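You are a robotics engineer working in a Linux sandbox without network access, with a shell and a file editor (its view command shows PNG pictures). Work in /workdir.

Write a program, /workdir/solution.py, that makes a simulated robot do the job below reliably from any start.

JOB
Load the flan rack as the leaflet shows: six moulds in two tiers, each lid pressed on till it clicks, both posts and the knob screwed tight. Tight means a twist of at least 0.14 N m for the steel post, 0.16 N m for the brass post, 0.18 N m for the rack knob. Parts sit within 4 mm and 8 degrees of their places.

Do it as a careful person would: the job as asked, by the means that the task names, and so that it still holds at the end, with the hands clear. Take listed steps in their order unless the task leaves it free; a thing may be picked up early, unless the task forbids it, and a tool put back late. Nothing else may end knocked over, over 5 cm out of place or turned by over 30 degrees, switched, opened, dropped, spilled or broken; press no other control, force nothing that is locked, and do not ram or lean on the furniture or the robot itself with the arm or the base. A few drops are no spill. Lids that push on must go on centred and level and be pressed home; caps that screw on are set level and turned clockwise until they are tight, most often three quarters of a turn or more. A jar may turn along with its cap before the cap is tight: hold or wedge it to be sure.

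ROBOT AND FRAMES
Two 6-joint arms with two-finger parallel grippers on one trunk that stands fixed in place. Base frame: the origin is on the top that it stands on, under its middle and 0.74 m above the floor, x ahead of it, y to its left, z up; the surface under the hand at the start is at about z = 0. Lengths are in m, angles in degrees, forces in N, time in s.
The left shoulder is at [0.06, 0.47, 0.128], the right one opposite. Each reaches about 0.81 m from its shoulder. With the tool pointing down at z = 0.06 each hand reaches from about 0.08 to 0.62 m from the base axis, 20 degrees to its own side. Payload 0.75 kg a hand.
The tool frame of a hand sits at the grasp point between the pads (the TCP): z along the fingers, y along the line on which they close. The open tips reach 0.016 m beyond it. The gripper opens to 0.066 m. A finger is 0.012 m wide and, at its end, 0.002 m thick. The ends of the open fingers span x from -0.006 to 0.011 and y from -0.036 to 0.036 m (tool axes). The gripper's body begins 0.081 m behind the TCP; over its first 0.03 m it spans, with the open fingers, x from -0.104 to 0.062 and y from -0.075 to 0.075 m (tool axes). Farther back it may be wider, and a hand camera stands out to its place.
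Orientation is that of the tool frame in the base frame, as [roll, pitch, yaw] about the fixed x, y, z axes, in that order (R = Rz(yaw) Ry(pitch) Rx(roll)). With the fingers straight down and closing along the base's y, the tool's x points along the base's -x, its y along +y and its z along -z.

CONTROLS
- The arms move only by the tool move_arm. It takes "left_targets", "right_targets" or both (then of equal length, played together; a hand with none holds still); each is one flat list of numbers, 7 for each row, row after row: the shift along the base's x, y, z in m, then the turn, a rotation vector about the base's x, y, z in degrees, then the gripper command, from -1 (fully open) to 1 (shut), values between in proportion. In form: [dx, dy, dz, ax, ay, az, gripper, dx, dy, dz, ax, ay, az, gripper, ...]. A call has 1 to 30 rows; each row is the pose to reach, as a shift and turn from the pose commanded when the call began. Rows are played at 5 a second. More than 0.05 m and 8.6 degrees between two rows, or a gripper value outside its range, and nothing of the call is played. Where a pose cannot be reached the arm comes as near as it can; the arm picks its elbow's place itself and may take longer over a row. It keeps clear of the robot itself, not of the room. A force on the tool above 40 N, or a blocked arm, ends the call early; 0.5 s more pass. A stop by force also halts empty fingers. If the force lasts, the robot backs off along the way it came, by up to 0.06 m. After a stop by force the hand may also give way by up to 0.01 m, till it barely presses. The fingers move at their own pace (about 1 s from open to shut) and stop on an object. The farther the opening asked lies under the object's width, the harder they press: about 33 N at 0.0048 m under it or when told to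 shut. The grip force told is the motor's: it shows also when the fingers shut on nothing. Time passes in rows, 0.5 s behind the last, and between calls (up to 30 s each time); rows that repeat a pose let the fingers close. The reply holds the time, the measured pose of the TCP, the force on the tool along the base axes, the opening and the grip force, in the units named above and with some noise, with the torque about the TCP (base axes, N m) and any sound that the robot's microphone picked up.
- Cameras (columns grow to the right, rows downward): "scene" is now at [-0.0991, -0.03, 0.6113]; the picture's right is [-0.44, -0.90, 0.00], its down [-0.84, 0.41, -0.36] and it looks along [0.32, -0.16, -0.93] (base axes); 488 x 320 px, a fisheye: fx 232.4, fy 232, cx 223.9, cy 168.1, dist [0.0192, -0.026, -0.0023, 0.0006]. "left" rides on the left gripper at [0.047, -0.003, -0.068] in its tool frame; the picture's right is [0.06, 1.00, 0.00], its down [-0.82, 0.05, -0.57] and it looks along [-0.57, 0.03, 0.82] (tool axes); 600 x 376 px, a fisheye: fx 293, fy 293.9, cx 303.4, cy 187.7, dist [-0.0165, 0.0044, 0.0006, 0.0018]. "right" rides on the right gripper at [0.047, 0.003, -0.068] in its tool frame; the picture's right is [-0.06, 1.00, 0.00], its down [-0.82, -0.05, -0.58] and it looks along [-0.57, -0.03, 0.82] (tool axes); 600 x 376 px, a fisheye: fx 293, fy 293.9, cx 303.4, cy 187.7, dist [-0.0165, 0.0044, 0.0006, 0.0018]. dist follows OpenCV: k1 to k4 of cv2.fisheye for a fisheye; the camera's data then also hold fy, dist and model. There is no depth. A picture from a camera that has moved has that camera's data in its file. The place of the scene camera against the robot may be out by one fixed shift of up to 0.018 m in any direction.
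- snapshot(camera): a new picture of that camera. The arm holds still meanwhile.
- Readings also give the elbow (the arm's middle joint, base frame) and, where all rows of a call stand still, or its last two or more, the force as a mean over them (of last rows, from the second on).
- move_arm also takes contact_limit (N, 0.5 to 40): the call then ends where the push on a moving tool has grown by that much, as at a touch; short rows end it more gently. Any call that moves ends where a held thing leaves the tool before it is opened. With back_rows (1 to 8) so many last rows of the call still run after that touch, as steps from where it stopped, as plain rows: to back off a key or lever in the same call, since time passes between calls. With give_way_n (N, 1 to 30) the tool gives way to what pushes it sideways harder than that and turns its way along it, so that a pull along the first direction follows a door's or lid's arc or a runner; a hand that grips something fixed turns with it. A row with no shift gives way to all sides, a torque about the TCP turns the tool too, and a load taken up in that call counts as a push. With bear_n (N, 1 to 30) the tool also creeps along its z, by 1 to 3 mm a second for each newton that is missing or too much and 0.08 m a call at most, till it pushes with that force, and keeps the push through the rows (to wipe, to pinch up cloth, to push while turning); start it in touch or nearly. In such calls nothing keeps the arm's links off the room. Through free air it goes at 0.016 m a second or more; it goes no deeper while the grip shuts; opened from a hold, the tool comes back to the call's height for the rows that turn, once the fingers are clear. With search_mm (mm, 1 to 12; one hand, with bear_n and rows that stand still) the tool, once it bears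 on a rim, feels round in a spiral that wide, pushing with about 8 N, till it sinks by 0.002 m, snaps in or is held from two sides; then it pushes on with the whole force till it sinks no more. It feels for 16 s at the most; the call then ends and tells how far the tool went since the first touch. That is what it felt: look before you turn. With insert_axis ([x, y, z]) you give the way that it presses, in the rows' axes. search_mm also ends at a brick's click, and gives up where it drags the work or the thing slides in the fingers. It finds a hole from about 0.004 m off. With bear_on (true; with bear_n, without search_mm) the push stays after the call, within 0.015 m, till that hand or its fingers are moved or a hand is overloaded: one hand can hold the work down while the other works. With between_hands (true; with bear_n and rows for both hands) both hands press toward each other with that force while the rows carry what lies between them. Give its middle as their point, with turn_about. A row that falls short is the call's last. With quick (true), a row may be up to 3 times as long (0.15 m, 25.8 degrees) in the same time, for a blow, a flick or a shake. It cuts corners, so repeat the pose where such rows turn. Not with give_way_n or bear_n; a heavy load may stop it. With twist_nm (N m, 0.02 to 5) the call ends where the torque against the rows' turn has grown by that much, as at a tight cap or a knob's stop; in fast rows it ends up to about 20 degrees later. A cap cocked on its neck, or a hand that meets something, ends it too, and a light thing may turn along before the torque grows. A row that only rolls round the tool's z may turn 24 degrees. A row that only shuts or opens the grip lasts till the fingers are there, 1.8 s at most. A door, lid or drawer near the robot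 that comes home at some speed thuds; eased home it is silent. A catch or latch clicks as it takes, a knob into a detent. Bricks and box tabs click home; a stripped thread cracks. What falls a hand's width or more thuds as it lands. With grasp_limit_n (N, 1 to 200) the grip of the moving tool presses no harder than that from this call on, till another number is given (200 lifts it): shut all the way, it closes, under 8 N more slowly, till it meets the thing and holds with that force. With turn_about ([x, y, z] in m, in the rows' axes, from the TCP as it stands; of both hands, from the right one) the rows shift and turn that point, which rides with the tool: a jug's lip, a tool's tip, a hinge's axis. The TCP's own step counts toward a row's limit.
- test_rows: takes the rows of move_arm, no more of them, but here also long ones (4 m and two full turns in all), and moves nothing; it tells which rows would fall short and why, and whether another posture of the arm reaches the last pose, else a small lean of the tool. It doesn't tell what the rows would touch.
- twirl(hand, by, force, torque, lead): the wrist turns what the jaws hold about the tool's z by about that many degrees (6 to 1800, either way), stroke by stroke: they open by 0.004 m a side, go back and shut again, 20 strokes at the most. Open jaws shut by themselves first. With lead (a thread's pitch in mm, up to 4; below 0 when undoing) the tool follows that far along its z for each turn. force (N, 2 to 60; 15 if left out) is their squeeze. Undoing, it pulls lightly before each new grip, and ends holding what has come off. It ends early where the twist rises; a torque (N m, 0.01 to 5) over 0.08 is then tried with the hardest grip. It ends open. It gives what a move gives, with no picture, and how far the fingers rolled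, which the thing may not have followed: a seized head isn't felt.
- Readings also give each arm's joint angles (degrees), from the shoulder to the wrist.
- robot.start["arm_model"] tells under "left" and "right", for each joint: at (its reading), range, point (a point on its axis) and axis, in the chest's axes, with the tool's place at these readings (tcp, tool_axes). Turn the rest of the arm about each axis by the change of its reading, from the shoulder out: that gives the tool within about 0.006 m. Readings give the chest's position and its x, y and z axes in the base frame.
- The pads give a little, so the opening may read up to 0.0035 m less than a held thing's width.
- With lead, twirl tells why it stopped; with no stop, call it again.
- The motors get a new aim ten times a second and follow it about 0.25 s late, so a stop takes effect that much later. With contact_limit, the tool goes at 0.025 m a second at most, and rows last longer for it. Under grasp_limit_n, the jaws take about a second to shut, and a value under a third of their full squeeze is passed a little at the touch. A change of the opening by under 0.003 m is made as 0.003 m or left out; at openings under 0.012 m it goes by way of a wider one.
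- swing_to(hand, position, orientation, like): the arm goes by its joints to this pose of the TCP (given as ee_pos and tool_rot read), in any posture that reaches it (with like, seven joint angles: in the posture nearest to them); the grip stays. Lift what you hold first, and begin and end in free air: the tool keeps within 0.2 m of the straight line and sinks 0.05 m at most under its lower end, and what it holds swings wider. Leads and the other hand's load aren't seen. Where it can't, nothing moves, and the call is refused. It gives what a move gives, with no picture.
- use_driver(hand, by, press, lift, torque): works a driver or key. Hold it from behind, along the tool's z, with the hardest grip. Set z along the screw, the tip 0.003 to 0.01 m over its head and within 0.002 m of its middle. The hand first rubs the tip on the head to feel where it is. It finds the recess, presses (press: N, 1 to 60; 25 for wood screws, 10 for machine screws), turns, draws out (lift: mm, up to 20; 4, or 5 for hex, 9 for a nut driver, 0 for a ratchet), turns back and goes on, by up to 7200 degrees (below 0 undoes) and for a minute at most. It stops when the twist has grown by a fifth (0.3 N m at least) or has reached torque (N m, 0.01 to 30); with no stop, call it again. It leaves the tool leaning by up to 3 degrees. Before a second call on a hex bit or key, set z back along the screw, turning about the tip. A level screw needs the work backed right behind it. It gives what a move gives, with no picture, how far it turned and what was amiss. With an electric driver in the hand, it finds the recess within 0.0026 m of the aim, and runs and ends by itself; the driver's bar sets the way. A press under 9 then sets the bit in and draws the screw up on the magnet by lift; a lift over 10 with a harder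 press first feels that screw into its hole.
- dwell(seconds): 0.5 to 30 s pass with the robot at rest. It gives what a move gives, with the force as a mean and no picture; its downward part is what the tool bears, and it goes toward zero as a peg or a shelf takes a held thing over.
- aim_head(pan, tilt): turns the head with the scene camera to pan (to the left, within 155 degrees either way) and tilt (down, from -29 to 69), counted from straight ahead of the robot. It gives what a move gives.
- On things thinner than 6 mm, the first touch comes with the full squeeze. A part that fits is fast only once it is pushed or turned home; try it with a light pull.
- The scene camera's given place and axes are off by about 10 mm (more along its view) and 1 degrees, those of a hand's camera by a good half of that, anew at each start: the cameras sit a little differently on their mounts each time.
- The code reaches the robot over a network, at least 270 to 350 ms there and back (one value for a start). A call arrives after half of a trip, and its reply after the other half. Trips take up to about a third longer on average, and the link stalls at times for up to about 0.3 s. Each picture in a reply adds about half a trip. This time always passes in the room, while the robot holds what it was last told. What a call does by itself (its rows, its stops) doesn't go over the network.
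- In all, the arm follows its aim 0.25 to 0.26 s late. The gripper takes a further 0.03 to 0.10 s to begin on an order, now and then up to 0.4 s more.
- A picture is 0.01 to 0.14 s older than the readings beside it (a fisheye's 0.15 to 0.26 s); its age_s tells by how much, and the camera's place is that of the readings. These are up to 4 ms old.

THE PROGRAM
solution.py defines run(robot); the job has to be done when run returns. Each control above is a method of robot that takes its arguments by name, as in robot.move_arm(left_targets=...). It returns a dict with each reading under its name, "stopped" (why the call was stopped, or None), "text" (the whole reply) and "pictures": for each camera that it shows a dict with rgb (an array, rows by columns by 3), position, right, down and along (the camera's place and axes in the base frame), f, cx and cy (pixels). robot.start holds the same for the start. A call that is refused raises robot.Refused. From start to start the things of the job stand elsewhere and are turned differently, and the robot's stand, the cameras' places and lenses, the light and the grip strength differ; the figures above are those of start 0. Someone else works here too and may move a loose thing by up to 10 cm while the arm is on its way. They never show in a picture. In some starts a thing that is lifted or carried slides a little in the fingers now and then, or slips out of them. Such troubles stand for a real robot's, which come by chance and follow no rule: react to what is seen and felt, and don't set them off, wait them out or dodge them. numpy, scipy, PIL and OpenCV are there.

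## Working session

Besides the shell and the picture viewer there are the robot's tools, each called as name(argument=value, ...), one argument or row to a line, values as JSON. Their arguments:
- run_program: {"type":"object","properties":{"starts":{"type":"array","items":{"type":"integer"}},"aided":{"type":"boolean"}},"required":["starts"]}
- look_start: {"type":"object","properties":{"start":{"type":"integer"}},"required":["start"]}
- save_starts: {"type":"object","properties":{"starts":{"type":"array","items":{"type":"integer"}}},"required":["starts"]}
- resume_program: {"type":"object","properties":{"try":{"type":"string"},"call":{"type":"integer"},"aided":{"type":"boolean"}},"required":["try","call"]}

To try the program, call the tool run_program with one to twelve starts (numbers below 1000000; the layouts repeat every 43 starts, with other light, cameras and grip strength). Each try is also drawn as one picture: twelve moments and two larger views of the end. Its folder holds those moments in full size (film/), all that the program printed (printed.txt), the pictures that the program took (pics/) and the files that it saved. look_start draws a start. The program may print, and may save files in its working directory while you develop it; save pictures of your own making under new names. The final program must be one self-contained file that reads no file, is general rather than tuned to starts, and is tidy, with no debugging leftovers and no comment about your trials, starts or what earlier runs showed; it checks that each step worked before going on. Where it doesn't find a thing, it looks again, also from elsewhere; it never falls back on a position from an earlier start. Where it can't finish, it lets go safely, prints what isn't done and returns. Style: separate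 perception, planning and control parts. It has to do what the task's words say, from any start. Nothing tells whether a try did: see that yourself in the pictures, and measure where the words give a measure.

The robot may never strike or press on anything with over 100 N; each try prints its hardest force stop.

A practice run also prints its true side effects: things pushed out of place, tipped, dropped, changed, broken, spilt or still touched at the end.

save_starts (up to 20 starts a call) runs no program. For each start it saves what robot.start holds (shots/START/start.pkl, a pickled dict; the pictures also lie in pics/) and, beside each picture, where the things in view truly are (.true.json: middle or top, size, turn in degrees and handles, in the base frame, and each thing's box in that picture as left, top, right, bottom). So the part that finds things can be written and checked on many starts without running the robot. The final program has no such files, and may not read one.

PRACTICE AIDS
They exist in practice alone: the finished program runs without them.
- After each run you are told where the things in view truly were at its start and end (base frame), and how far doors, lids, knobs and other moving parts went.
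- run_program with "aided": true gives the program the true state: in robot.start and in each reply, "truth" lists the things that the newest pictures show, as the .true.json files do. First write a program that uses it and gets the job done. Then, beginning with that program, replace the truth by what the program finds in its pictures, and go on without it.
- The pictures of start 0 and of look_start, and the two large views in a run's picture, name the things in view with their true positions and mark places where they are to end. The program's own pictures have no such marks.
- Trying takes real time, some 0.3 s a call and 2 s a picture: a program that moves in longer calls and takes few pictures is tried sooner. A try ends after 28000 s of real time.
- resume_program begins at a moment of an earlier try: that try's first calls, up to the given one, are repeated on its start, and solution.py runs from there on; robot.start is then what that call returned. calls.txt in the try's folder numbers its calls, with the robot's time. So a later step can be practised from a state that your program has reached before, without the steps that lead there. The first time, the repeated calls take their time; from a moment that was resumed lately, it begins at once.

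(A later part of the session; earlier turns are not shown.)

View /workdir/my/a.png

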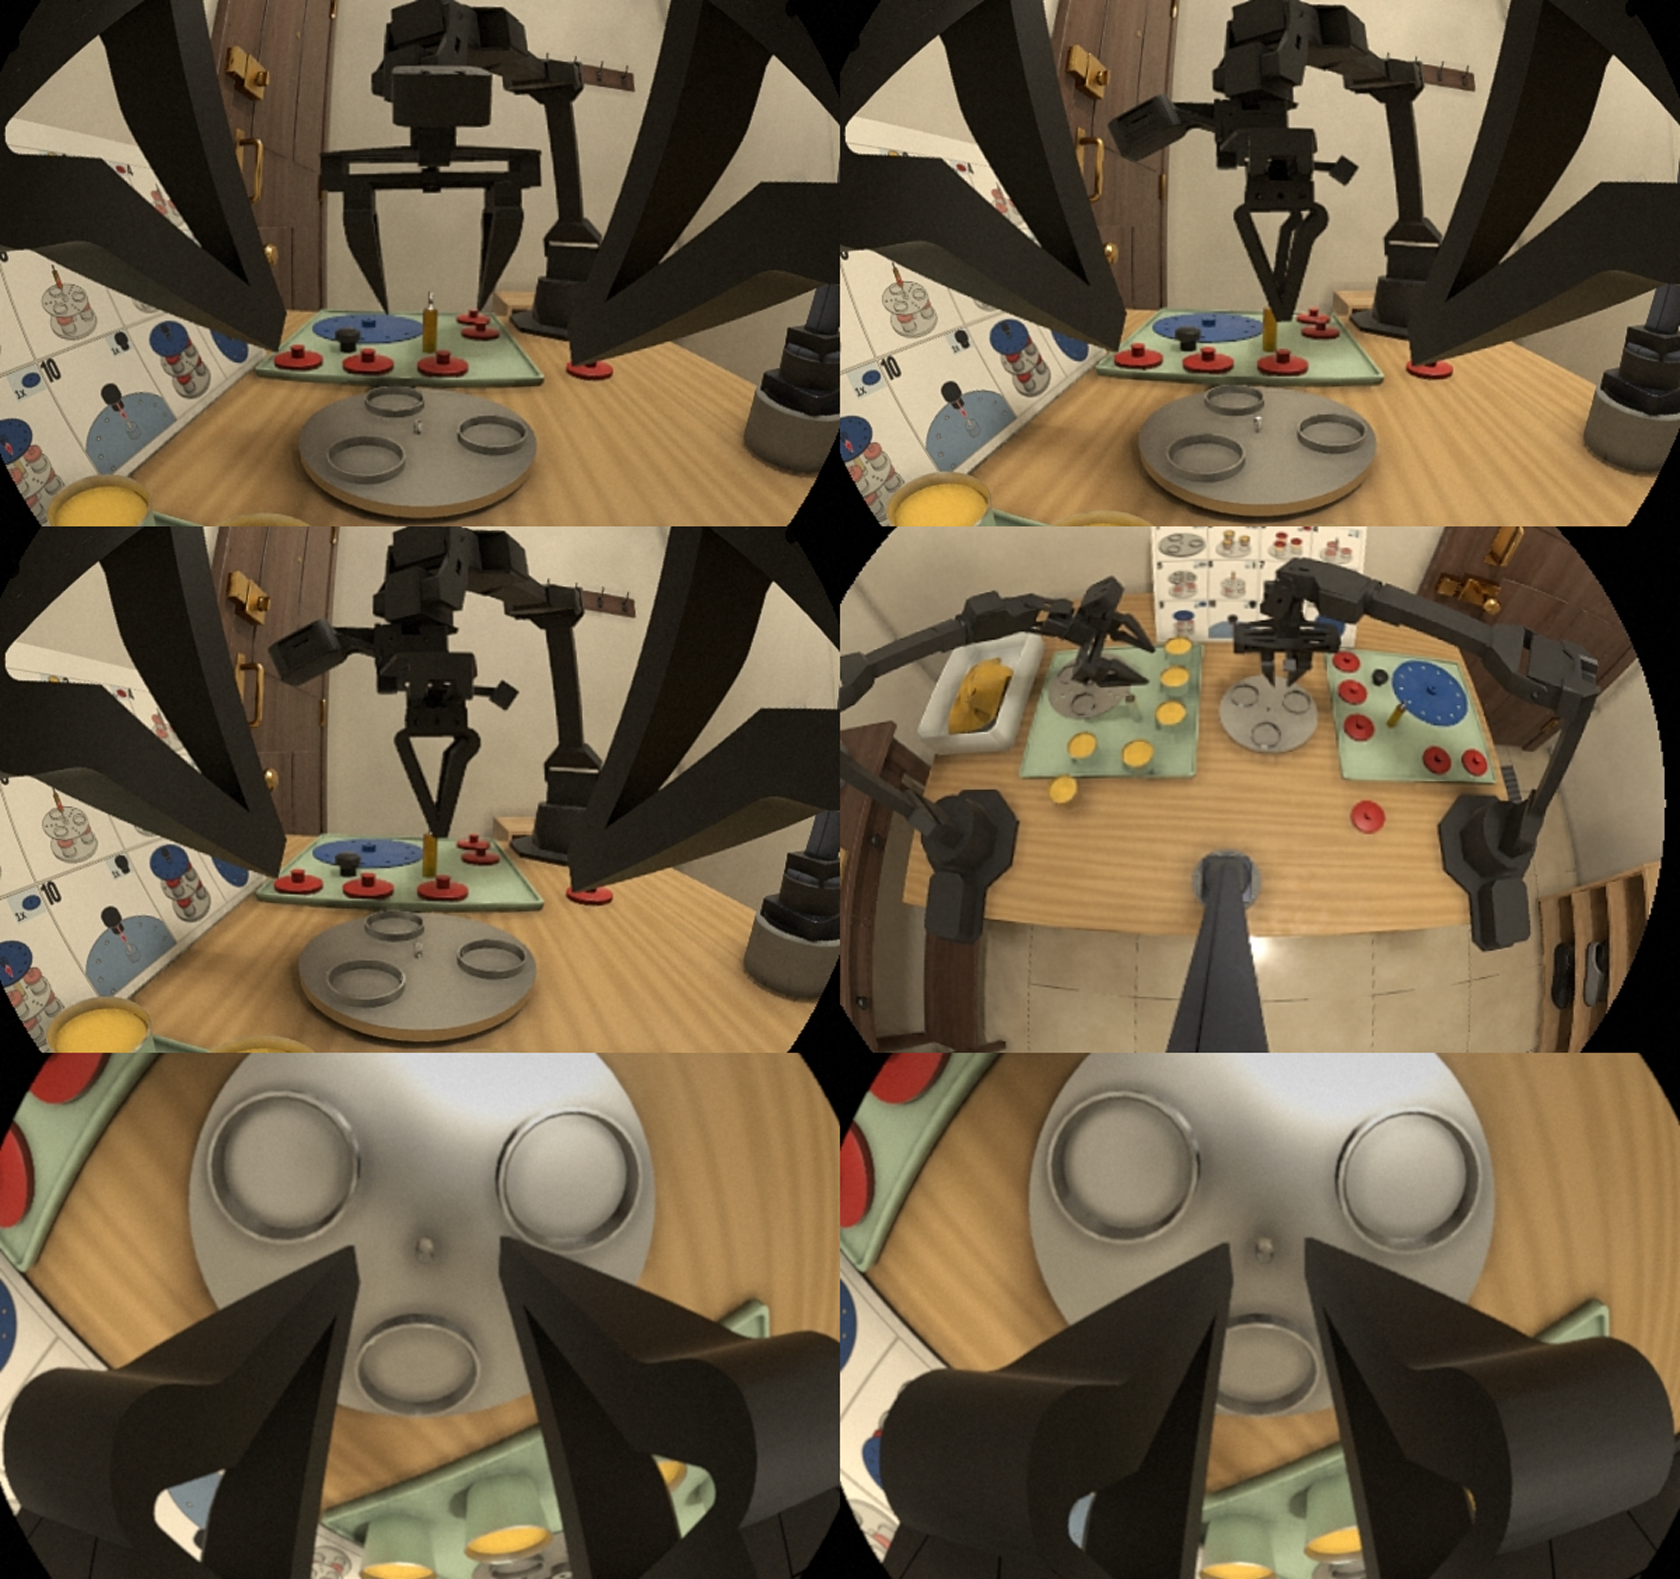

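```bash
cd /workdir && cat > dev/kin.py <<'EOF'
import numpy as np
from scipy.spatial.transform import Rotation as Rot
IDX=[0,1,3,4,5,6]
class Kin:
    def __init__(s,start,h):
        m=start['arm_model'][h]
        s.c=np.array(start['chest position'])
        s.q0=np.radians(np.array(m['at'])[IDX]); s.pt=np.array(m['point'])[IDX]+[0,0,0.128]; s.ax=np.array(m['axis'])[IDX]
        s.ax/=np.linalg.norm(s.ax,axis=1)[:,None]
        s.p0=np.array(m['tcp'])+[0,0,0.128]; s.R0=Rot.from_matrix(np.array(m['tool_axes']).T).as_matrix()
    def chain(s,q):
        R=np.eye(3); t=np.zeros(3); pts=[]; axs=[]
        for a,p,d in zip(s.ax,s.pt,q-s.q0):
            pts.append(R@p+t); axs.append(R@a)
            Q=Rot.from_rotvec(a*d).as_matrix()
            t=t+R@(p-Q@p); R=R@Q
        return R@s.p0+t, R@s.R0, np.array(pts), np.array(axs)
    def fk(s,q): return s.chain(q)[:2]
    def jac(s,q):
        p,R,pts,axs=s.chain(q)
        return np.vstack([np.cross(axs,p-pts).T,axs.T])
    def ik(s,p,R,q):
        q=np.array(q,float)
        for _ in range(30):
            p1,R1=s.fk(q); e=np.r_[p-p1,Rot.from_matrix(R@R1.T).as_rotvec()]
            if np.abs(e).max()<1e-7: break
            q+=np.linalg.lstsq(s.jac(q),e,rcond=None)[0]
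        return q
def R_of(rpy): return Rot.from_euler('xyz', rpy, degrees=True).as_matrix()
def qread(r,h): return np.radians(np.array(r[h+'_joint angles'])[IDX])
EOF
cat > my/fr.py <<'EOF'
import sys,pickle; sys.path.insert(0,'dev')
from kin import *
np.set_printoptions(precision=2,suppress=True,linewidth=200,sign=' ')
L=pickle.load(open(sys.argv[1],'rb')); K=Kin(L[0]['r'],'right'); h='right'
qp=None
for l in L:
    if l['kind'] in('go','swing') and l['h']==h:
        r=l['r']; q=qread(r,h); p=np.array(r[h+'_ee_pos']); R=R_of(r[h+'_tool_rot'])
        pf,Rf=K.fk(q)
        qc=K.ik(l['p'],l['R'],q); qr=K.ik(p,R,q)
        if qp is not None:
            print('dqc',np.degrees(qc-qp).round(1),'err',np.degrees(qr-qc),'pos',(p-l['p'])*1e3,'fk',((pf-p)*1e3).round(1),'F',np.array(r[h+'_contact_force']).round(0))
        qp=qc
EOF
python3 my/fr.py runs/004_start1/log.pkl | cut -c1-190 | sed -n '8,62p'
```

```text
dqc [ -1.9   0.4   1.3  -4.   -0.8 -25.7] err [ 0.39  0.66  0.2  -0.09 -0.02  0.53] pos [-2.77  1.01 -6.26] fk [ 0.5 -0.2  0.1] F [ 2.  4.  3.]
dqc [  1.8 -17.1  25.4   5.8 -27.6  17.5] err [-0.3   1.58  0.11  0.1   0.16 -0.36] pos [  0.99  -2.1  -12.99] fk [-0.   0.  -0.2] F [ 6.  9. -0.]
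dqc [ 1.2  4.  -9.7 -1.8 14.1  9.7] err [-0.1   0.21  1.44  0.03 -0.47 -0.4 ] pos [-1.98 -4.42 -9.1 ] fk [-0.3  0.2 -0.3] F [-6. -9. -3.]
dqc [ -6.2   6.9   0.9   7.5 -11.8 -48.7] err [ 0.24  0.44  0.72 -0.21  0.02  0.66] pos [-3.68 -2.48 -7.56] fk [ 0.2 -0.1  0.3] F [-4. -4.  2.]
dqc [  4.5   1.8 -15.3  -7.5  20.2  47.7] err [-0.15  0.4   1.35 -0.01 -0.25 -0.21] pos [ -1.4  -4.4 -10.3] fk [-0.2 -0.  -0.5] F [ -5. -10.  -3.]
dqc [  5.3   0.5  -1.2 -11.3   2.2  98. ] err [-0.09  0.27  1.29  0.04 -0.22 -0.2 ] pos [-1.43 -3.97 -8.83] fk [ 0.3  0.1 -0.2] F [-4. -9. -2.]
dqc [ -6.3   5.5  -5.1  18.7   4.6 -49.5] err [ 0.22  0.4   1.16 -0.13 -0.22  0.43] pos [-3.32 -2.44 -9.07] fk [ 0.4 -0.1 -0.4] F [-5. -5. -1.]
dqc [ 1.7 -1.4  2.  -3.9 -4.  -0.1] err [-0.17  1.83 -0.05  0.3   0.29  0.34] pos [ -0.09  -0.92 -15.13] fk [-0.1  0.2 -0.6] F [  8.  11.   2.]
dqc [ 2.9 -5.3  3.7 -5.5 -1.8 32.2] err [-0.22  1.75  0.3   0.12 -0.12 -0.5 ] pos [  1.17  -0.75 -16.17] fk [-0.4  0.3 -0.5] F [  8.  12.   1.]
dqc [ -0.7   6.  -10.   -4.5   6.4  26.7] err [ 0.11  0.57  0.96  0.3   0.04 -0.77] pos [-3.3  -1.73 -9.91] fk [ 0.  -0.  -0.2] F [ -7. -12.  -4.]
dqc [  -3.    -5.3   10.6    6.5   -7.4 -107.4] err [ 0.2   1.69  0.38  0.01 -0.18  0.44] pos [ -1.7   0.5 -16.1] fk [ 0.5  0.1  0.1] F [  8.  12.   1.]
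dqc [  0.1  -4.6   7.9  -2.3  -0.1 -35. ] err [ 0.12  1.91 -0.1  -0.07  0.13  0.73] pos [ -0.35   0.7  -14.35] fk [ 0.1  0.1 -0.1] F [  8.  10.   1.]
dqc [-0.1  4.6 -7.9  2.3  0.1 35. ] err [ 0.19  0.43  1.21 -0.01 -0.04 -0.37] pos [-3.8 -3.  -9.8] fk [ 0.1 -0.2  0.1] F [ -7. -10.  -2.]
dqc [  7.4   3.2   7.8 -10.6  -8.3 106.3] err [-0.2   0.53  0.73  0.11 -0.06 -0.45] pos [-0.62 -4.09 -7.95] fk [-0.   0.2 -0.1] F [-3. -9. -1.]
dqc [  -7.4   -3.2   -7.8   10.6    8.3 -106.3] err [ 0.23  0.96  1.23 -0.18 -0.28  0.49] pos [ -3.1  -2.4 -14.3] fk [-0.1  0.2  0.4] F [-6. -8. -5.]
dqc [ -2.5  -0.4   8.6  -4.   -4.3 -43.8] err [ 0.16  1.27  0.11  0.14  0.1   0.38] pos [ -2.23  -0.06 -10.63] fk [-0.3  0.1 -0.7] F [ 4.  7.  2.]
dqc [ 3.5  1.6 -7.   6.3  8.4 62. ] err [-0.14  0.39  1.33 -0.34 -0.41 -0.3 ] pos [-0.37 -4.8  -9.62] fk [-0.1  0.1 -0.1] F [ -5. -10.  -3.]
dqc [ -0.9  -5.8   4.4  -1.9  -6.2 -52. ] err [ 0.3   1.79  0.09 -0.15  0.15  0.52] pos [ -1.74   0.86 -14.83] fk [ 0.1 -0.   0.1] F [  6.  11.   1.]
dqc [ -0.2   3.8   7.3  -2.6 -13.3  69.2] err [ 0.22  0.46  0.18 -0.12  0.03 -0.37] pos [-1.93 -0.29 -4.73] fk [-0.1  0.2  0.7] F [-0. -1.  3.]
dqc [  0.2  -0.7  -6.9   2.1  10.6 -35.3] err [ 0.02  1.23  1.1  -0.08 -0.03  0.48] pos [ -2.66  -4.18 -15.6 ] fk [-0.2  0.2  0.6] F [-4. -4. -5.]
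dqc [-0.   1.8  4.9  0.  -6.7  0. ] err [ 0.    0.48 -0.   -0.1   0.32  0.47] pos [-0.56 -1.38 -3.9 ] fk [-0.3  0.4  0.4] F [ 2.  2.  3.]
dqc [-0.1  0.1 -0.2 -0.   0.1 -0.1] err [ 0.14  0.53  0.2  -0.1   0.27  0.51] pos [-1.96 -1.48 -5.3 ] fk [-0.1  0.2 -0.3] F [-1.  0.  2.]
dqc [-0.1  0.1 -0.2 -0.   0.1 -0.1] err [ 0.24  0.41  0.43 -0.1   0.16  0.52] pos [-3.06 -1.58 -5.5 ] fk [ 0.   0.3 -0.1] F [-2. -2.  2.]
dqc [-0.2  0.2 -0.3 -0.   0.1 -0.2] err [ 0.27  0.43  0.76 -0.1   0.11  0.54] pos [-4.06 -2.68 -7.3 ] fk [ 0.1  0.1  0.1] F [-6. -6.  0.]
dqc [-0.4  0.4 -0.7 -0.   0.3 -0.4] err [ 0.19  0.36  1.02 -0.11  0.12  0.47] pos [-4.26 -4.08 -8.  ] fk [ 0.1 -0.1  0. ] F [-7. -9. -1.]
dqc [ 0.1 -0.1  0.2  0.  -0.1  0.1] err [ 0.08  0.53  0.74 -0.11  0.23  0.35] pos [-2.96 -3.88 -8.  ] fk [ 0.1  0.  -0.3] F [-5. -7. -0.]
dqc [ 0.1 -0.1  0.2  0.  -0.1  0.1] err [-0.02  0.68  0.49 -0.11  0.33  0.26] pos [-1.86 -3.68 -8.  ] fk [ 0.2  0.1 -0.3] F [-1. -2.  0.]
dqc [ 0.2 -0.2  0.4  0.  -0.1  0.2] err [-0.22  0.86  0.21 -0.11  0.32  0.05] pos [ 0.24 -3.58 -8.1 ] fk [ 0.1  0.  -0.2] F [-0. -1.  1.]
dqc [ 0.4 -0.4  0.7  0.  -0.3  0.4] err [-0.19  1.32 -0.05 -0.11  0.23 -0.12] pos [  0.74  -2.38 -10.5 ] fk [ 0.2 -0.3 -0.3] F [ 5.  7.  1.]
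dqc [ 0.8 -0.8  1.4  0.  -0.5  0.8] err [-0.16  1.96 -0.15 -0.08  0.29 -0.2 ] pos [  0.34  -2.38 -15.1 ] fk [-0.1 -0.2 -0.5] F [ 9. 10. -1.]
dqc [-0.8  0.8 -1.4 -0.   0.5 -0.8] err [ 0.3   1.03  1.12 -0.08 -0.05  0.56] pos [ -5.26  -4.08 -13.9 ] fk [ 0.3 -0.2  0.1] F [-4. -4. -3.]
dqc [ 0.1  0.2 -0.3  0.   0.1  0.1] err [ 0.21  0.88  0.95 -0.09  0.08  0.48] pos [ -4.36  -3.98 -11.8 ] fk [ 0.1 -0.2  0. ] F [-5. -6. -1.]
dqc [ 0.1  0.2 -0.3  0.   0.1  0.1] err [ 0.14  0.76  1.1  -0.09  0.04  0.4 ] pos [ -4.16  -4.78 -11.6 ] fk [ 0.2  0.   0.3] F [-6. -7. -1.]
dqc [ 0.1  0.3 -0.5  0.   0.2  0.1] err [ 0.02  0.51  0.95 -0.09  0.04  0.28] pos [-2.76 -4.48 -8.9 ] fk [ 0.3  0.1  0.2] F [-6. -9. -2.]
dqc [ 0.3  0.6 -1.1  0.   0.4  0.3] err [-0.24  0.54  0.89 -0.09  0.17  0.03] pos [-1.06 -5.78 -8.9 ] fk [ 0.1 -0.4 -0.5] F [ -6. -10.  -1.]
dqc [-0.1 -0.2  0.3 -0.  -0.1 -0.1] err [-0.16  0.69  0.63 -0.09  0.18  0.1 ] pos [-0.96 -4.48 -8.8 ] fk [ 0.3 -0.2 -0.2] F [-2. -3.  0.]
dqc [-0.1 -0.2  0.3 -0.  -0.1 -0.1] err [-0.09  0.84  0.38 -0.09  0.28  0.18] pos [-1.06 -3.48 -8.8 ] fk [ 0.4 -0.2 -0.2] F [-0. -0.  0.]
dqc [-0.1 -0.3  0.5 -0.  -0.2 -0.1] err [ 0.01  1.19  0.02 -0.09  0.3   0.28] pos [-0.96 -1.78 -9.8 ] fk [-0.5  0.2 -0.2] F [ 4.  6.  1.]
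dqc [-0.3 -0.6  1.  -0.  -0.4 -0.3] err [ 0.29  1.78 -0.22 -0.09  0.34  0.46] pos [ -2.56  -0.08 -13.4 ] fk [ 0.3 -0.1 -0.5] F [ 5.  8. -0.]
dqc [-0.6 -1.3  2.  -0.  -0.8 -0.6] err [ 0.24  1.94 -0.01 -0.11  0.17  0.51] pos [ -2.46  -0.88 -15.5 ] fk [ 0.1 -0.2 -0.8] F [ 6. 10. -1.]
dqc [ 0.6  1.3 -2.   0.   0.8  0.6] err [-0.27  0.7   0.95 -0.11  0.05  0.  ] pos [ -0.96  -5.98 -10.4 ] fk [-0.2  0.2  0.4] F [-4. -9. -2.]
dqc [-0.  -0.1 -0.1 -0.   0.2 -0. ] err [-0.21  0.76  0.97 -0.11  0.06 -0.04] pos [ -1.46  -5.88 -11.  ] fk [ 0.4  0.1 -0.4] F [-4. -8. -2.]
dqc [-0.  -0.1 -0.1 -0.   0.2 -0. ] err [-0.18  0.83  0.99 -0.11  0.08 -0.01] pos [ -1.76  -5.88 -11.6 ] fk [ 0.4 -0.3 -0.2] F [-5. -7. -3.]
dqc [ 0.  -0.1 -0.2 -0.   0.3 -0. ] err [-0.18  0.96  0.79 -0.11  0.15 -0.01] pos [ -1.36  -5.28 -11.7 ] fk [-0.2  0.3 -0.2] F [-4. -8. -2.]
dqc [-0.  -0.2 -0.4 -0.   0.7 -0. ] err [-0.17  1.12  0.97 -0.1   0.01  0.  ] pos [ -1.66  -5.58 -13.9 ] fk [-0.2  0.2 -0.4] F [-3. -5. -3.]
dqc [-0.   0.1  0.1  0.  -0.2  0. ] err [-0.16  1.1   0.72 -0.1   0.28  0.01] pos [ -1.56  -5.28 -12.5 ] fk [ 0.   0.3 -0.3] F [-2. -4. -2.]
dqc [ 0.   0.1  0.1  0.  -0.2  0. ] err [-0.14  1.04  0.57 -0.1   0.38  0.03] pos [ -1.46  -4.88 -11.3 ] fk [-0.1 -0.1 -0.5] F [-2. -4. -2.]
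dqc [ 0.   0.1  0.2  0.  -0.3  0. ] err [-0.17  0.95  0.32 -0.1   0.23  0.  ] pos [-0.26 -3.48 -9.3 ] fk [-0.3 -0.1 -0.6] F [ 1. -0.  1.]
dqc [ 0.   0.2  0.4  0.  -0.7  0. ] err [-0.1   0.68  0.06 -0.1   0.17  0.07] pos [ 0.24 -1.78 -5.8 ] fk [ 0.1 -0.4 -0.6] F [ 2.  3.  4.]
dqc [-0.   0.5  0.8  0.  -1.3  0. ] err [-0.12  0.41  0.14 -0.1   0.15  0.05] pos [ 0.24 -2.08 -4.  ] fk [-0.1 -0.3 -0.6] F [ 1.  2.  4.]
dqc [-0.  -0.5 -0.8 -0.   1.3 -0. ] err [-0.11  1.    0.86 -0.1  -0.06  0.06] pos [ -1.66  -4.78 -12.4 ] fk [-0.1 -0.5 -0.1] F [-1. -4. -2.]
dqc [ 0.  0. -0.  0.  0.  0.] err [-0.1   1.02  0.78 -0.1   0.1   0.07] pos [ -1.86  -4.88 -12.1 ] fk [ 0.2 -0.3  0.1] F [-3. -4. -2.]
dqc [ 0. -0. -0. -0.  0.  0.] err [-0.05  0.89  0.93 -0.1  -0.52  0.12] pos [ -1.36  -3.38 -11.9 ] fk [-0.   0.1 -0.1] F [ 4.  2.  0.]
dqc [ 0.  0.  0.  0.  0.  0.] err [-0.03  0.87  0.96 -0.1  -0.52  0.14] pos [ -1.56  -3.38 -11.8 ] fk [ 0.2  0.1 -0.2] F [ 1. -1. -1.]
dqc [ 0.  0. -0.  0.  0. -0.] err [-0.02  0.87  0.92 -0.1  -0.49  0.05] pos [ -1.56  -3.28 -11.7 ] fk [ 0.2  0.1  0.5] F [ 0. -0. -0.]
```

```bash
cd /workdir && python3 -c "
import pickle,cv2,numpy as np
L=pickle.load(open('runs/004_start2/log.pkl','rb'))
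S=[l for l in L if l['kind']=='snap']
ims=[l['r']['pictures'][l['c']]['rgb'][...,::-1] for l in S if l['tag']=='wide'][:6]
top=np.vstack([np.hstack(ims[i:i+3]) for i in (0,3)])
a=cv2.imread('runs/003_start1/pics/020_left.png')[0:240,0:300]
b=[l['r']['pictures'][l['c']]['rgb'][...,::-1] for l in S if l['tag']=='body'][0][::-1,::-1][256:376,200:400]
bot=np.hstack([cv2.resize(a,(750,600),interpolation=cv2.INTER_CUBIC),cv2.resize(b,(1050,600),interpolation=cv2.INTER_CUBIC)])
cv2.imwrite('my/a.png',np.vstack([top,bot]))
"
```

```text
(no output)
```

View /workdir/my/a.png

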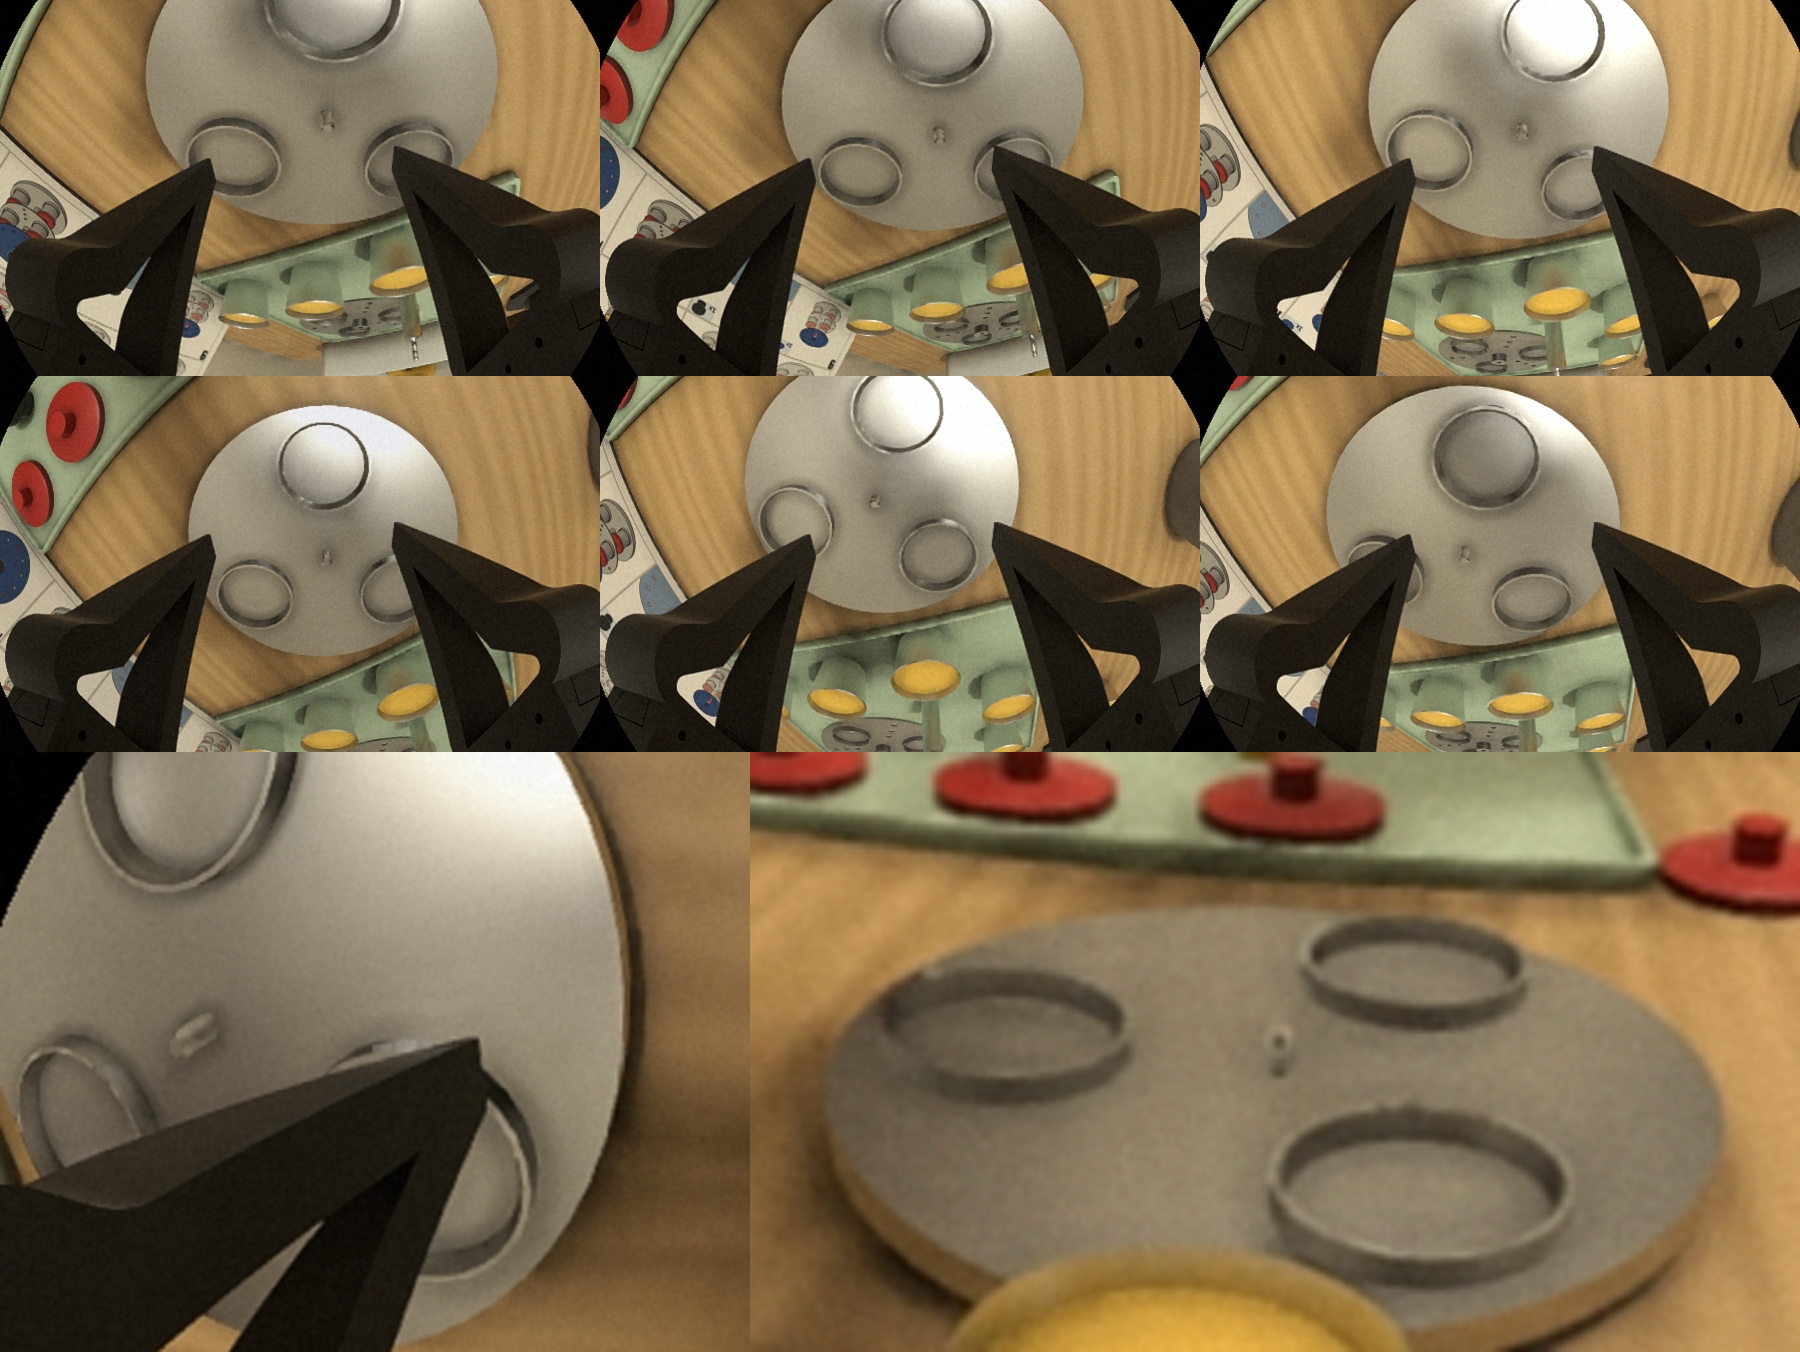

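```bash
cd /workdir && cat > dev/vis.py <<'EOF'
import numpy as np, cv2
from scipy.spatial.transform import Rotation as Rot
from scipy.ndimage import gaussian_filter1d
def rv(v): return Rot.from_rotvec(v).as_matrix()
class View:
    def __init__(s,pic):
        s.rgb=pic['rgb']; s.f=np.array([pic['f'],pic['fy']]); s.c=np.array([pic['cx'],pic['cy']]); s.k=np.array(pic['dist'])
        s.R=Rot.from_matrix(np.array([pic['right'],pic['down'],pic['along']]).T).as_matrix(); s.p=np.array(pic['position'],float)
        s.im=s.rgb.astype(np.float32)
        s.ch={}
    def proj(s,X):
        r=np.maximum(np.hypot(X[...,0],X[...,1]),1e-9); t=np.arctan2(r,X[...,2]); t2=t*t; k=s.k
        d=t*(1+t2*(k[0]+t2*(k[1]+t2*(k[2]+t2*k[3]))))
        return X[...,:2]*(d/r)[...,None]*s.f+s.c
    def ray(s,uv):
        m=(np.asarray(uv,float)-s.c)/s.f; d=np.maximum(np.hypot(m[...,0],m[...,1]),1e-9); t=d.copy(); k=s.k
        for _ in range(8):
            t2=t*t; t=d/(1+t2*(k[0]+t2*(k[1]+t2*(k[2]+t2*k[3]))))
        return np.concatenate([m*(np.sin(t)/d)[...,None],np.cos(t)[...,None]],-1)
    def chan(s,name):
        if name not in s.ch:
            r,g,b=s.im[...,0],s.im[...,1],s.im[...,2]; t=r+g+b+30
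            s.ch[name]={'lum':lambda:np.log(t),'warm':lambda:3*(r-b)/t,'green':lambda:3*(g-r)/t,'red':lambda:3*(r-g)/t,'blue':lambda:3*(b-r)/t,'lin':lambda:t/300}[name]()
        return s.ch[name]
    def sample(s,img,uv):
        return cv2.remap(img,uv[...,0].astype(np.float32),uv[...,1].astype(np.float32),cv2.INTER_LINEAR,borderMode=cv2.BORDER_REPLICATE)
def circle(c,r,n,a0=0):
    a=np.arange(n)*2*np.pi/n+a0
    o=np.stack([np.cos(a),np.sin(a),0*a],1); t=np.stack([-np.sin(a),np.cos(a),0*a],1)
    return np.asarray(c)+r*o,t,o
def search(v,ch,X,T,O,sign,reach,sig=0.8,bad=None):
    uv=v.proj(X); t=v.proj(X+1e-4*T)-uv; t/=np.linalg.norm(t,axis=1)[:,None]+1e-12
    n=np.stack([t[:,1],-t[:,0]],1); n*=np.sign(((v.proj(X+1e-4*O)-uv)*n).sum(1)+1e-12)[:,None]
    d=np.arange(-reach-2,reach+2.01,0.5)
    G=uv[:,None]+d[None,:,None]*n[:,None]
    img=v.chan(ch)
    pr=sum(v.sample(img,G+k*t[:,None]) for k in(-1.5,-.5,.5,1.5))/4
    g=gaussian_filter1d(pr,sig*2,axis=1,order=1,mode='nearest')*2
    g=np.abs(g) if sign==0 else g*sign
    w=g*np.exp(-0.5*(d/(1.2*reach))**2); w[:,:4]=-9; w[:,-4:]=-9
    i=w.argmax(1); a=np.arange(len(i)); y0,y1,y2=g[a,i-1],g[a,i],g[a,i+1]
    ok=(y1>=y0)&(y1>=y2)
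    off=d[i]+0.5*np.clip(0.5*(y0-y2)/(y0-2*y1+y2-1e-12),-.5,.5)
    e=uv+off[:,None]*n
    H,W=img.shape
    ok&=(e[:,0]>3)&(e[:,0]<W-4)&(e[:,1]>3)&(e[:,1]<H-4)
    if bad is not None: ok&=(v.sample(bad,e[:,None])[:,0]<0.01)&(v.sample(bad,uv[:,None])[:,0]<0.01)
    return e,n,np.where(ok,y1,0)
def darkmask(v,th=60):
    m=(cv2.GaussianBlur(v.im.max(2),(0,0),1)<th).astype(np.uint8)
    m=cv2.morphologyEx(m,cv2.MORPH_OPEN,np.ones((7,7),np.uint8))
    return cv2.dilate(m,np.ones((9,9),np.uint8)).astype(np.float32)
def draw(v,pts,scale=2,im=None,col=(0,255,0)):
    if im is None: im=cv2.resize(v.rgb[...,::-1],None,fx=scale,fy=scale,interpolation=cv2.INTER_CUBIC)
    for p in pts:
        x,y=int(round((p[0]+.5)*scale-.5)),int(round((p[1]+.5)*scale-.5))
        if 0<=x<im.shape[1]-1 and 0<=y<im.shape[0]-1: im[y:y+2,x:x+2]=col
    return im
EOF
cat > my/basefit.py <<'EOF'
import sys,pickle; sys.path.insert(0,'dev')
from vis import *; from kin import *
from scipy.optimize import least_squares
np.set_printoptions(precision=2,suppress=True,linewidth=200,sign=' ')
ZT=0.012
def model(g,yaw,camp,rings=True):
    rc,ri,ro,h=g; out=[]
    out.append(('warm',1,*circle([0,0,0],0.09,120),0.02,np.ones(120,bool)))
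    if rings:
      for k in range(3):
        a=yaw+k*2*np.pi/3; c=np.array([rc*np.cos(a),rc*np.sin(a),0])
        X,T,O=circle(c,ri,48); d=camp-X; s=-(d*O).sum(1)/d[:,2]
        out.append(('lum',-1,X,T,O,0.03,s>0.3))
        out.append(('lum',1,X+[0,0,h],T,O,0.03,s>0.3))
        X,T,O=circle(c,ro,48); d=camp-X; s=(d*O).sum(1)/d[:,2]
        out.append(('lum',1,X,T,O,0.03,s>0.3))
        out.append(('lum',-1,X+[0,0,h],T,O,0.03,s>0.3))
    return out
def fit(v,R,p,g,yaw,sched):
    bad=darkmask(v)
    for reach,rings in sched:
        M=model(g,yaw,p,rings); Xs=[];E=[];N=[];idx=[]
        for j,(ch,sg,X,T,O,th,vis) in enumerate(M):
            e,n,st=search(v,ch,(X-p)@R,T@R,O@R,sg,reach,bad=bad)
            ok=vis&(st>th); Xs.append(X[ok]);E.append(e[ok]);N.append(n[ok]); idx.append(ok)
        X=np.vstack(Xs);E=np.vstack(E);N=np.vstack(N)
        def f(x):
            r=((v.proj((X-p-x[:3])@(rv(x[3:])@R))-E)*N).sum(1)
            return r if rings else np.r_[r,(x[5])*300]
        x=least_squares(f,np.zeros(6),loss='cauchy',f_scale=max(0.3,reach/10),x_scale=[.001]*3+[.01]*3).x
        p=p+x[:3];R=rv(x[3:])@R
    return R,p,f(x),E,N,idx
def yawscan(v,R,p,g):
    L=v.chan('lum'); bad=darkmask(v); best=[]
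    for yaw in np.radians(np.arange(0,120,1.)):
        s=0
        for k in range(3):
            a=yaw+k*2*np.pi/3; c=np.array([g[0]*np.cos(a),g[0]*np.sin(a),g[3]/2])
            U=[v.proj((circle(c,r,48)[0]-p)@R)[:,None] for r in (g[1]-.006,g[1]+.0005,g[2]+.006)]
            a0,a1,a2=[v.sample(L,u)[:,0] for u in U]; ok=sum(v.sample(bad,u)[:,0] for u in U)<.01
            s+=np.clip(np.minimum(a0,a2)-a1,-.2,.2)[ok].sum()
        best.append(s)
    return np.radians(np.argmax(best))
if __name__=='__main__':
  g=np.array([0.055,0.0225,0.024,0.006]); data=[]
  for run in sys.argv[1:]:
    L=pickle.load(open(run+'/log.pkl','rb'))
    b=[t for t in L[0]['r']['truth'] if t['name']=='flan rack base'][0]; c=np.array([*b['centre'][:2],ZT])
    yaw=None
    for l in L:
        if l['kind']=='snap' and l['c']=='right':
            v=View(l['r']['pictures']['right'])
            R,p,r,E,N,idx=fit(v,v.R,v.p-c,g,0,[(30,0),(12,0),(4,0)])
            y=yawscan(v,R,p,g)
            yt=np.radians(b['yaw']+90+0*90)
            d=(yt-y+np.pi/3)%(2*np.pi/3)-np.pi/3
            if yaw is None: print('yaw scan',np.degrees(y),'true',b['yaw']); yaw=y
            d=(yaw-y+np.pi/3)%(2*np.pi/3)-np.pi/3
            R=rv([0,0,d])@R; p=rv([0,0,d])@p
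            R,p,r,E,N,idx=fit(v,R,p,g,yaw,[(4,1),(3,1)])
            data.append(dict(v=v,R=R,p=p,yaw=yaw,c=c,l=l,run=run,E=E,N=N,idx=idx))
  for it in range(4):
    H=np.zeros((4,4)); B=np.zeros(4)
    for d in data:
        d['R'],d['p'],r,d['E'],d['N'],d['idx']=fit(d['v'],d['R'],d['p'],g,d['yaw'],[(2.5,1)]); d['r']=r
        def f(x):
            X=np.vstack([m[2][ok] for m,ok in zip(model(g+x[6:],d['yaw'],d['p']),d['idx'])])
            return ((d['v'].proj((X-d['p']-x[:3])@(rv(x[3:6])@d['R']))-d['E'])*d['N']).sum(1)
        r=f(np.zeros(10)); J=np.array([(f(np.eye(10)[i]*1e-6)-r)/1e-6 for i in range(10)]).T
        w=1/(1+(r/.3)**2); A=J.T@(J*w[:,None]); bb=J.T@(w*r)
        S=np.linalg.solve(A[:6,:6],np.c_[A[:6,6:],bb[:6]])
        H+=A[6:,6:]-A[6:,:6]@S[:,:4]; B+=bb[6:]-A[6:,:6]@S[:,4]
    g=g-1.5*np.linalg.solve(H,B); print(g*1e3,np.median([np.median(np.abs(d['r'])) for d in data]))
  ims=[draw(d['v'],np.vstack([d['v'].proj((m[2][m[6]]-d['p'])@d['R']) for m in model(g,d['yaw'],d['p'])]),2)[:560,150:1050] for d in (data[0],data[3],data[-30],data[-10])]
  cv2.imwrite('my/a.png',np.vstack([np.hstack(ims[:2]),np.hstack(ims[2:])]))
  pickle.dump([dict(R=d['R'],p=d['p']+d['c'],Rr=d['v'].R,pr=d['v'].p,last={k:x for k,x in d['l']['last'].items() if k not in('pictures','truth')},run=d['run'],tag=d['l']['tag'],c=d['c'],yaw=d['yaw']) for d in data],open('my/poses.pkl','wb'))
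EOF
time python3 my/basefit.py runs/004_start1 runs/004_start2
```

```text
yaw scan 50.0 true -98.0
yaw scan 117.0 true 89.0
[ 55.2   22.53  24.59   6.1 ] 0.18788768518967208
[ 55.36  22.64  25.04   6.19] 0.19789116057203598
[ 55.49  22.77  25.37   6.34] 0.19775615855126202
[ 55.67  22.93  25.69   6.51] 0.18956022540953177
real	0m22.075s
user	0m21.043s
sys	0m0.829s
```

View /workdir/my/a.png

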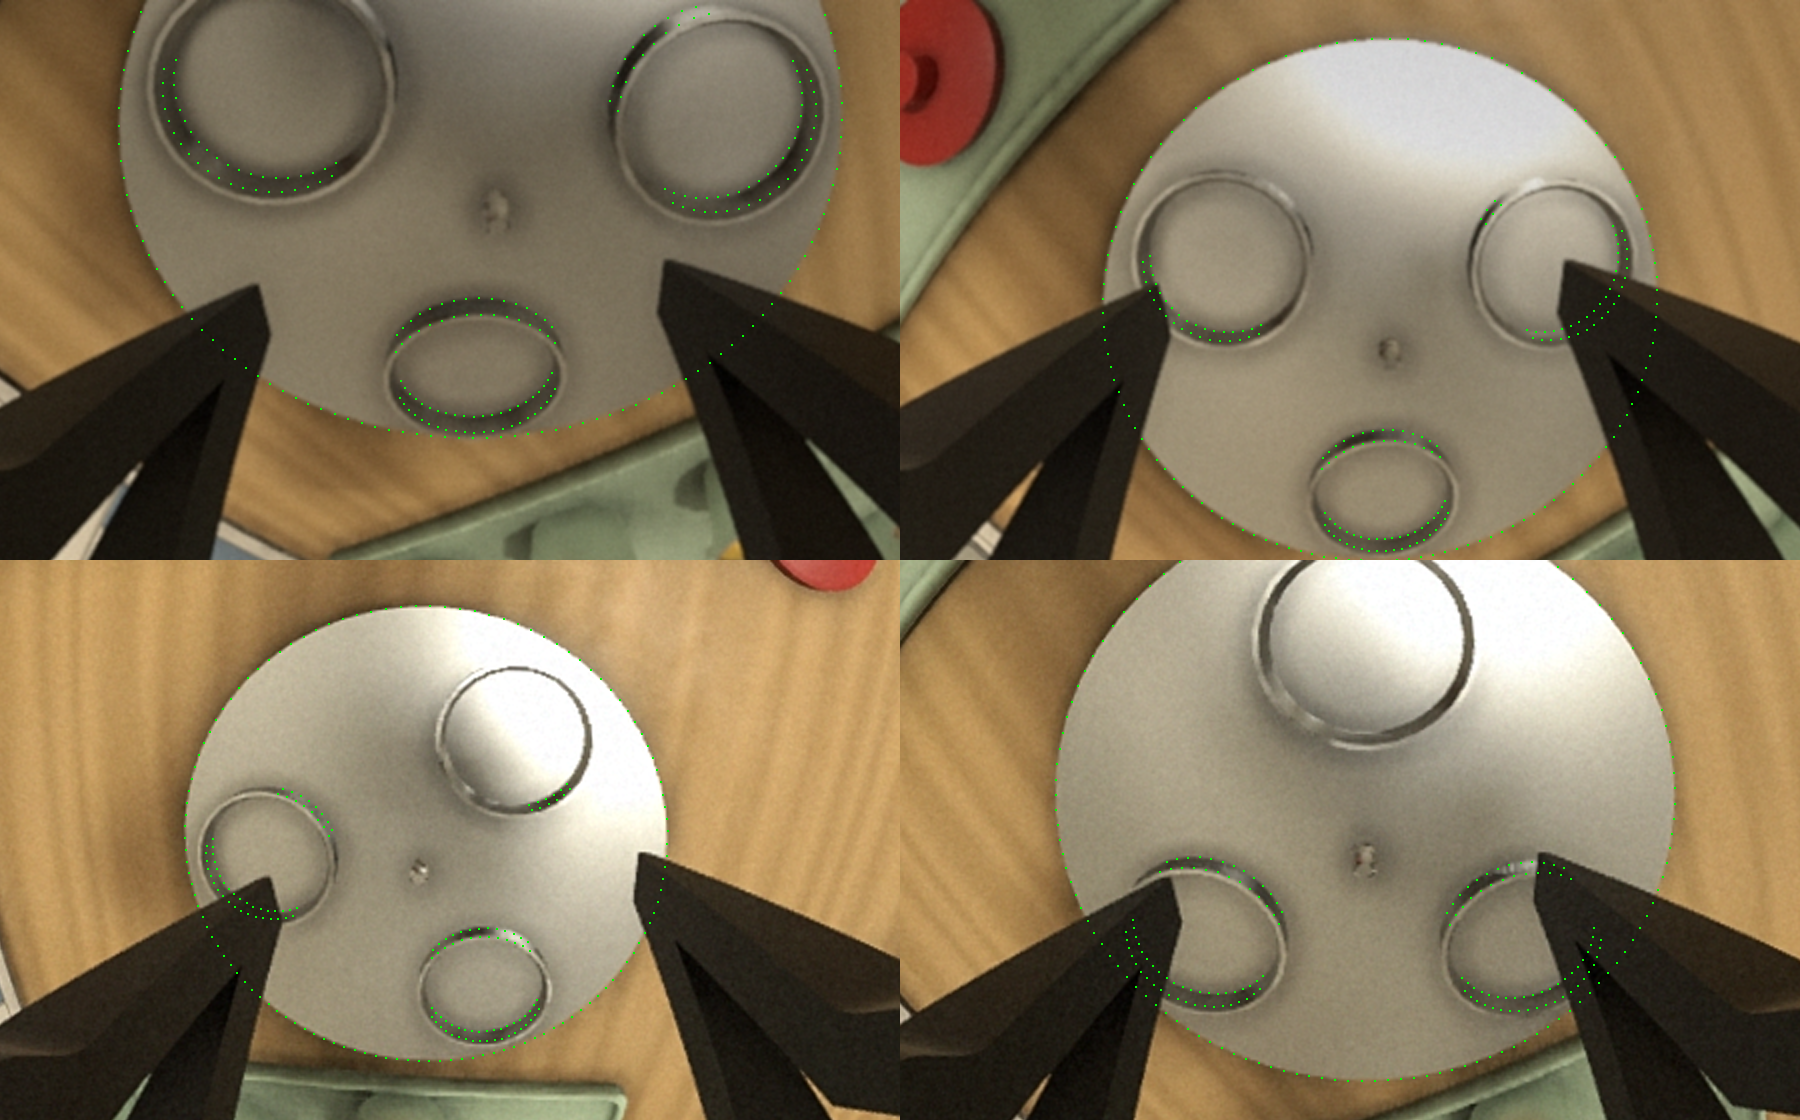

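```bash
cd /workdir && sed -i 's/g=np.array(\[0.055,0.0225,0.024,0.006\])/g=np.array([0.057,0.024,0.026,0.008])/; s/for it in range(4)/for it in range(10)/' my/basefit.py && time python3 my/basefit.py runs/004_start1 runs/004_start2
```

```text
yaw scan 49.0 true -98.0
yaw scan 116.00000000000001 true 89.0
[ 56.22  23.42  26.24   8.06] 0.3333338614263269
[ 56.08  23.34  26.3    8.16] 0.29040758282495993
[ 55.93  23.3   26.28   8.31] 0.20138961496026314
[ 55.79  23.29  26.22   8.41] 0.17703154616226832
[ 55.69  23.3   26.18   8.45] 0.1701268824674177
[ 55.63  23.33  26.14   8.45] 0.1556145693165072
[ 55.59  23.35  26.12   8.46] 0.15936206468788205
[ 55.56  23.37  26.1    8.45] 0.15358109917245955
[ 55.54  23.37  26.11   8.45] 0.15606507485225257
[ 55.52  23.39  26.09   8.45] 0.15549857110444382
real	0m34.435s
user	0m33.818s
sys	0m0.576s
```

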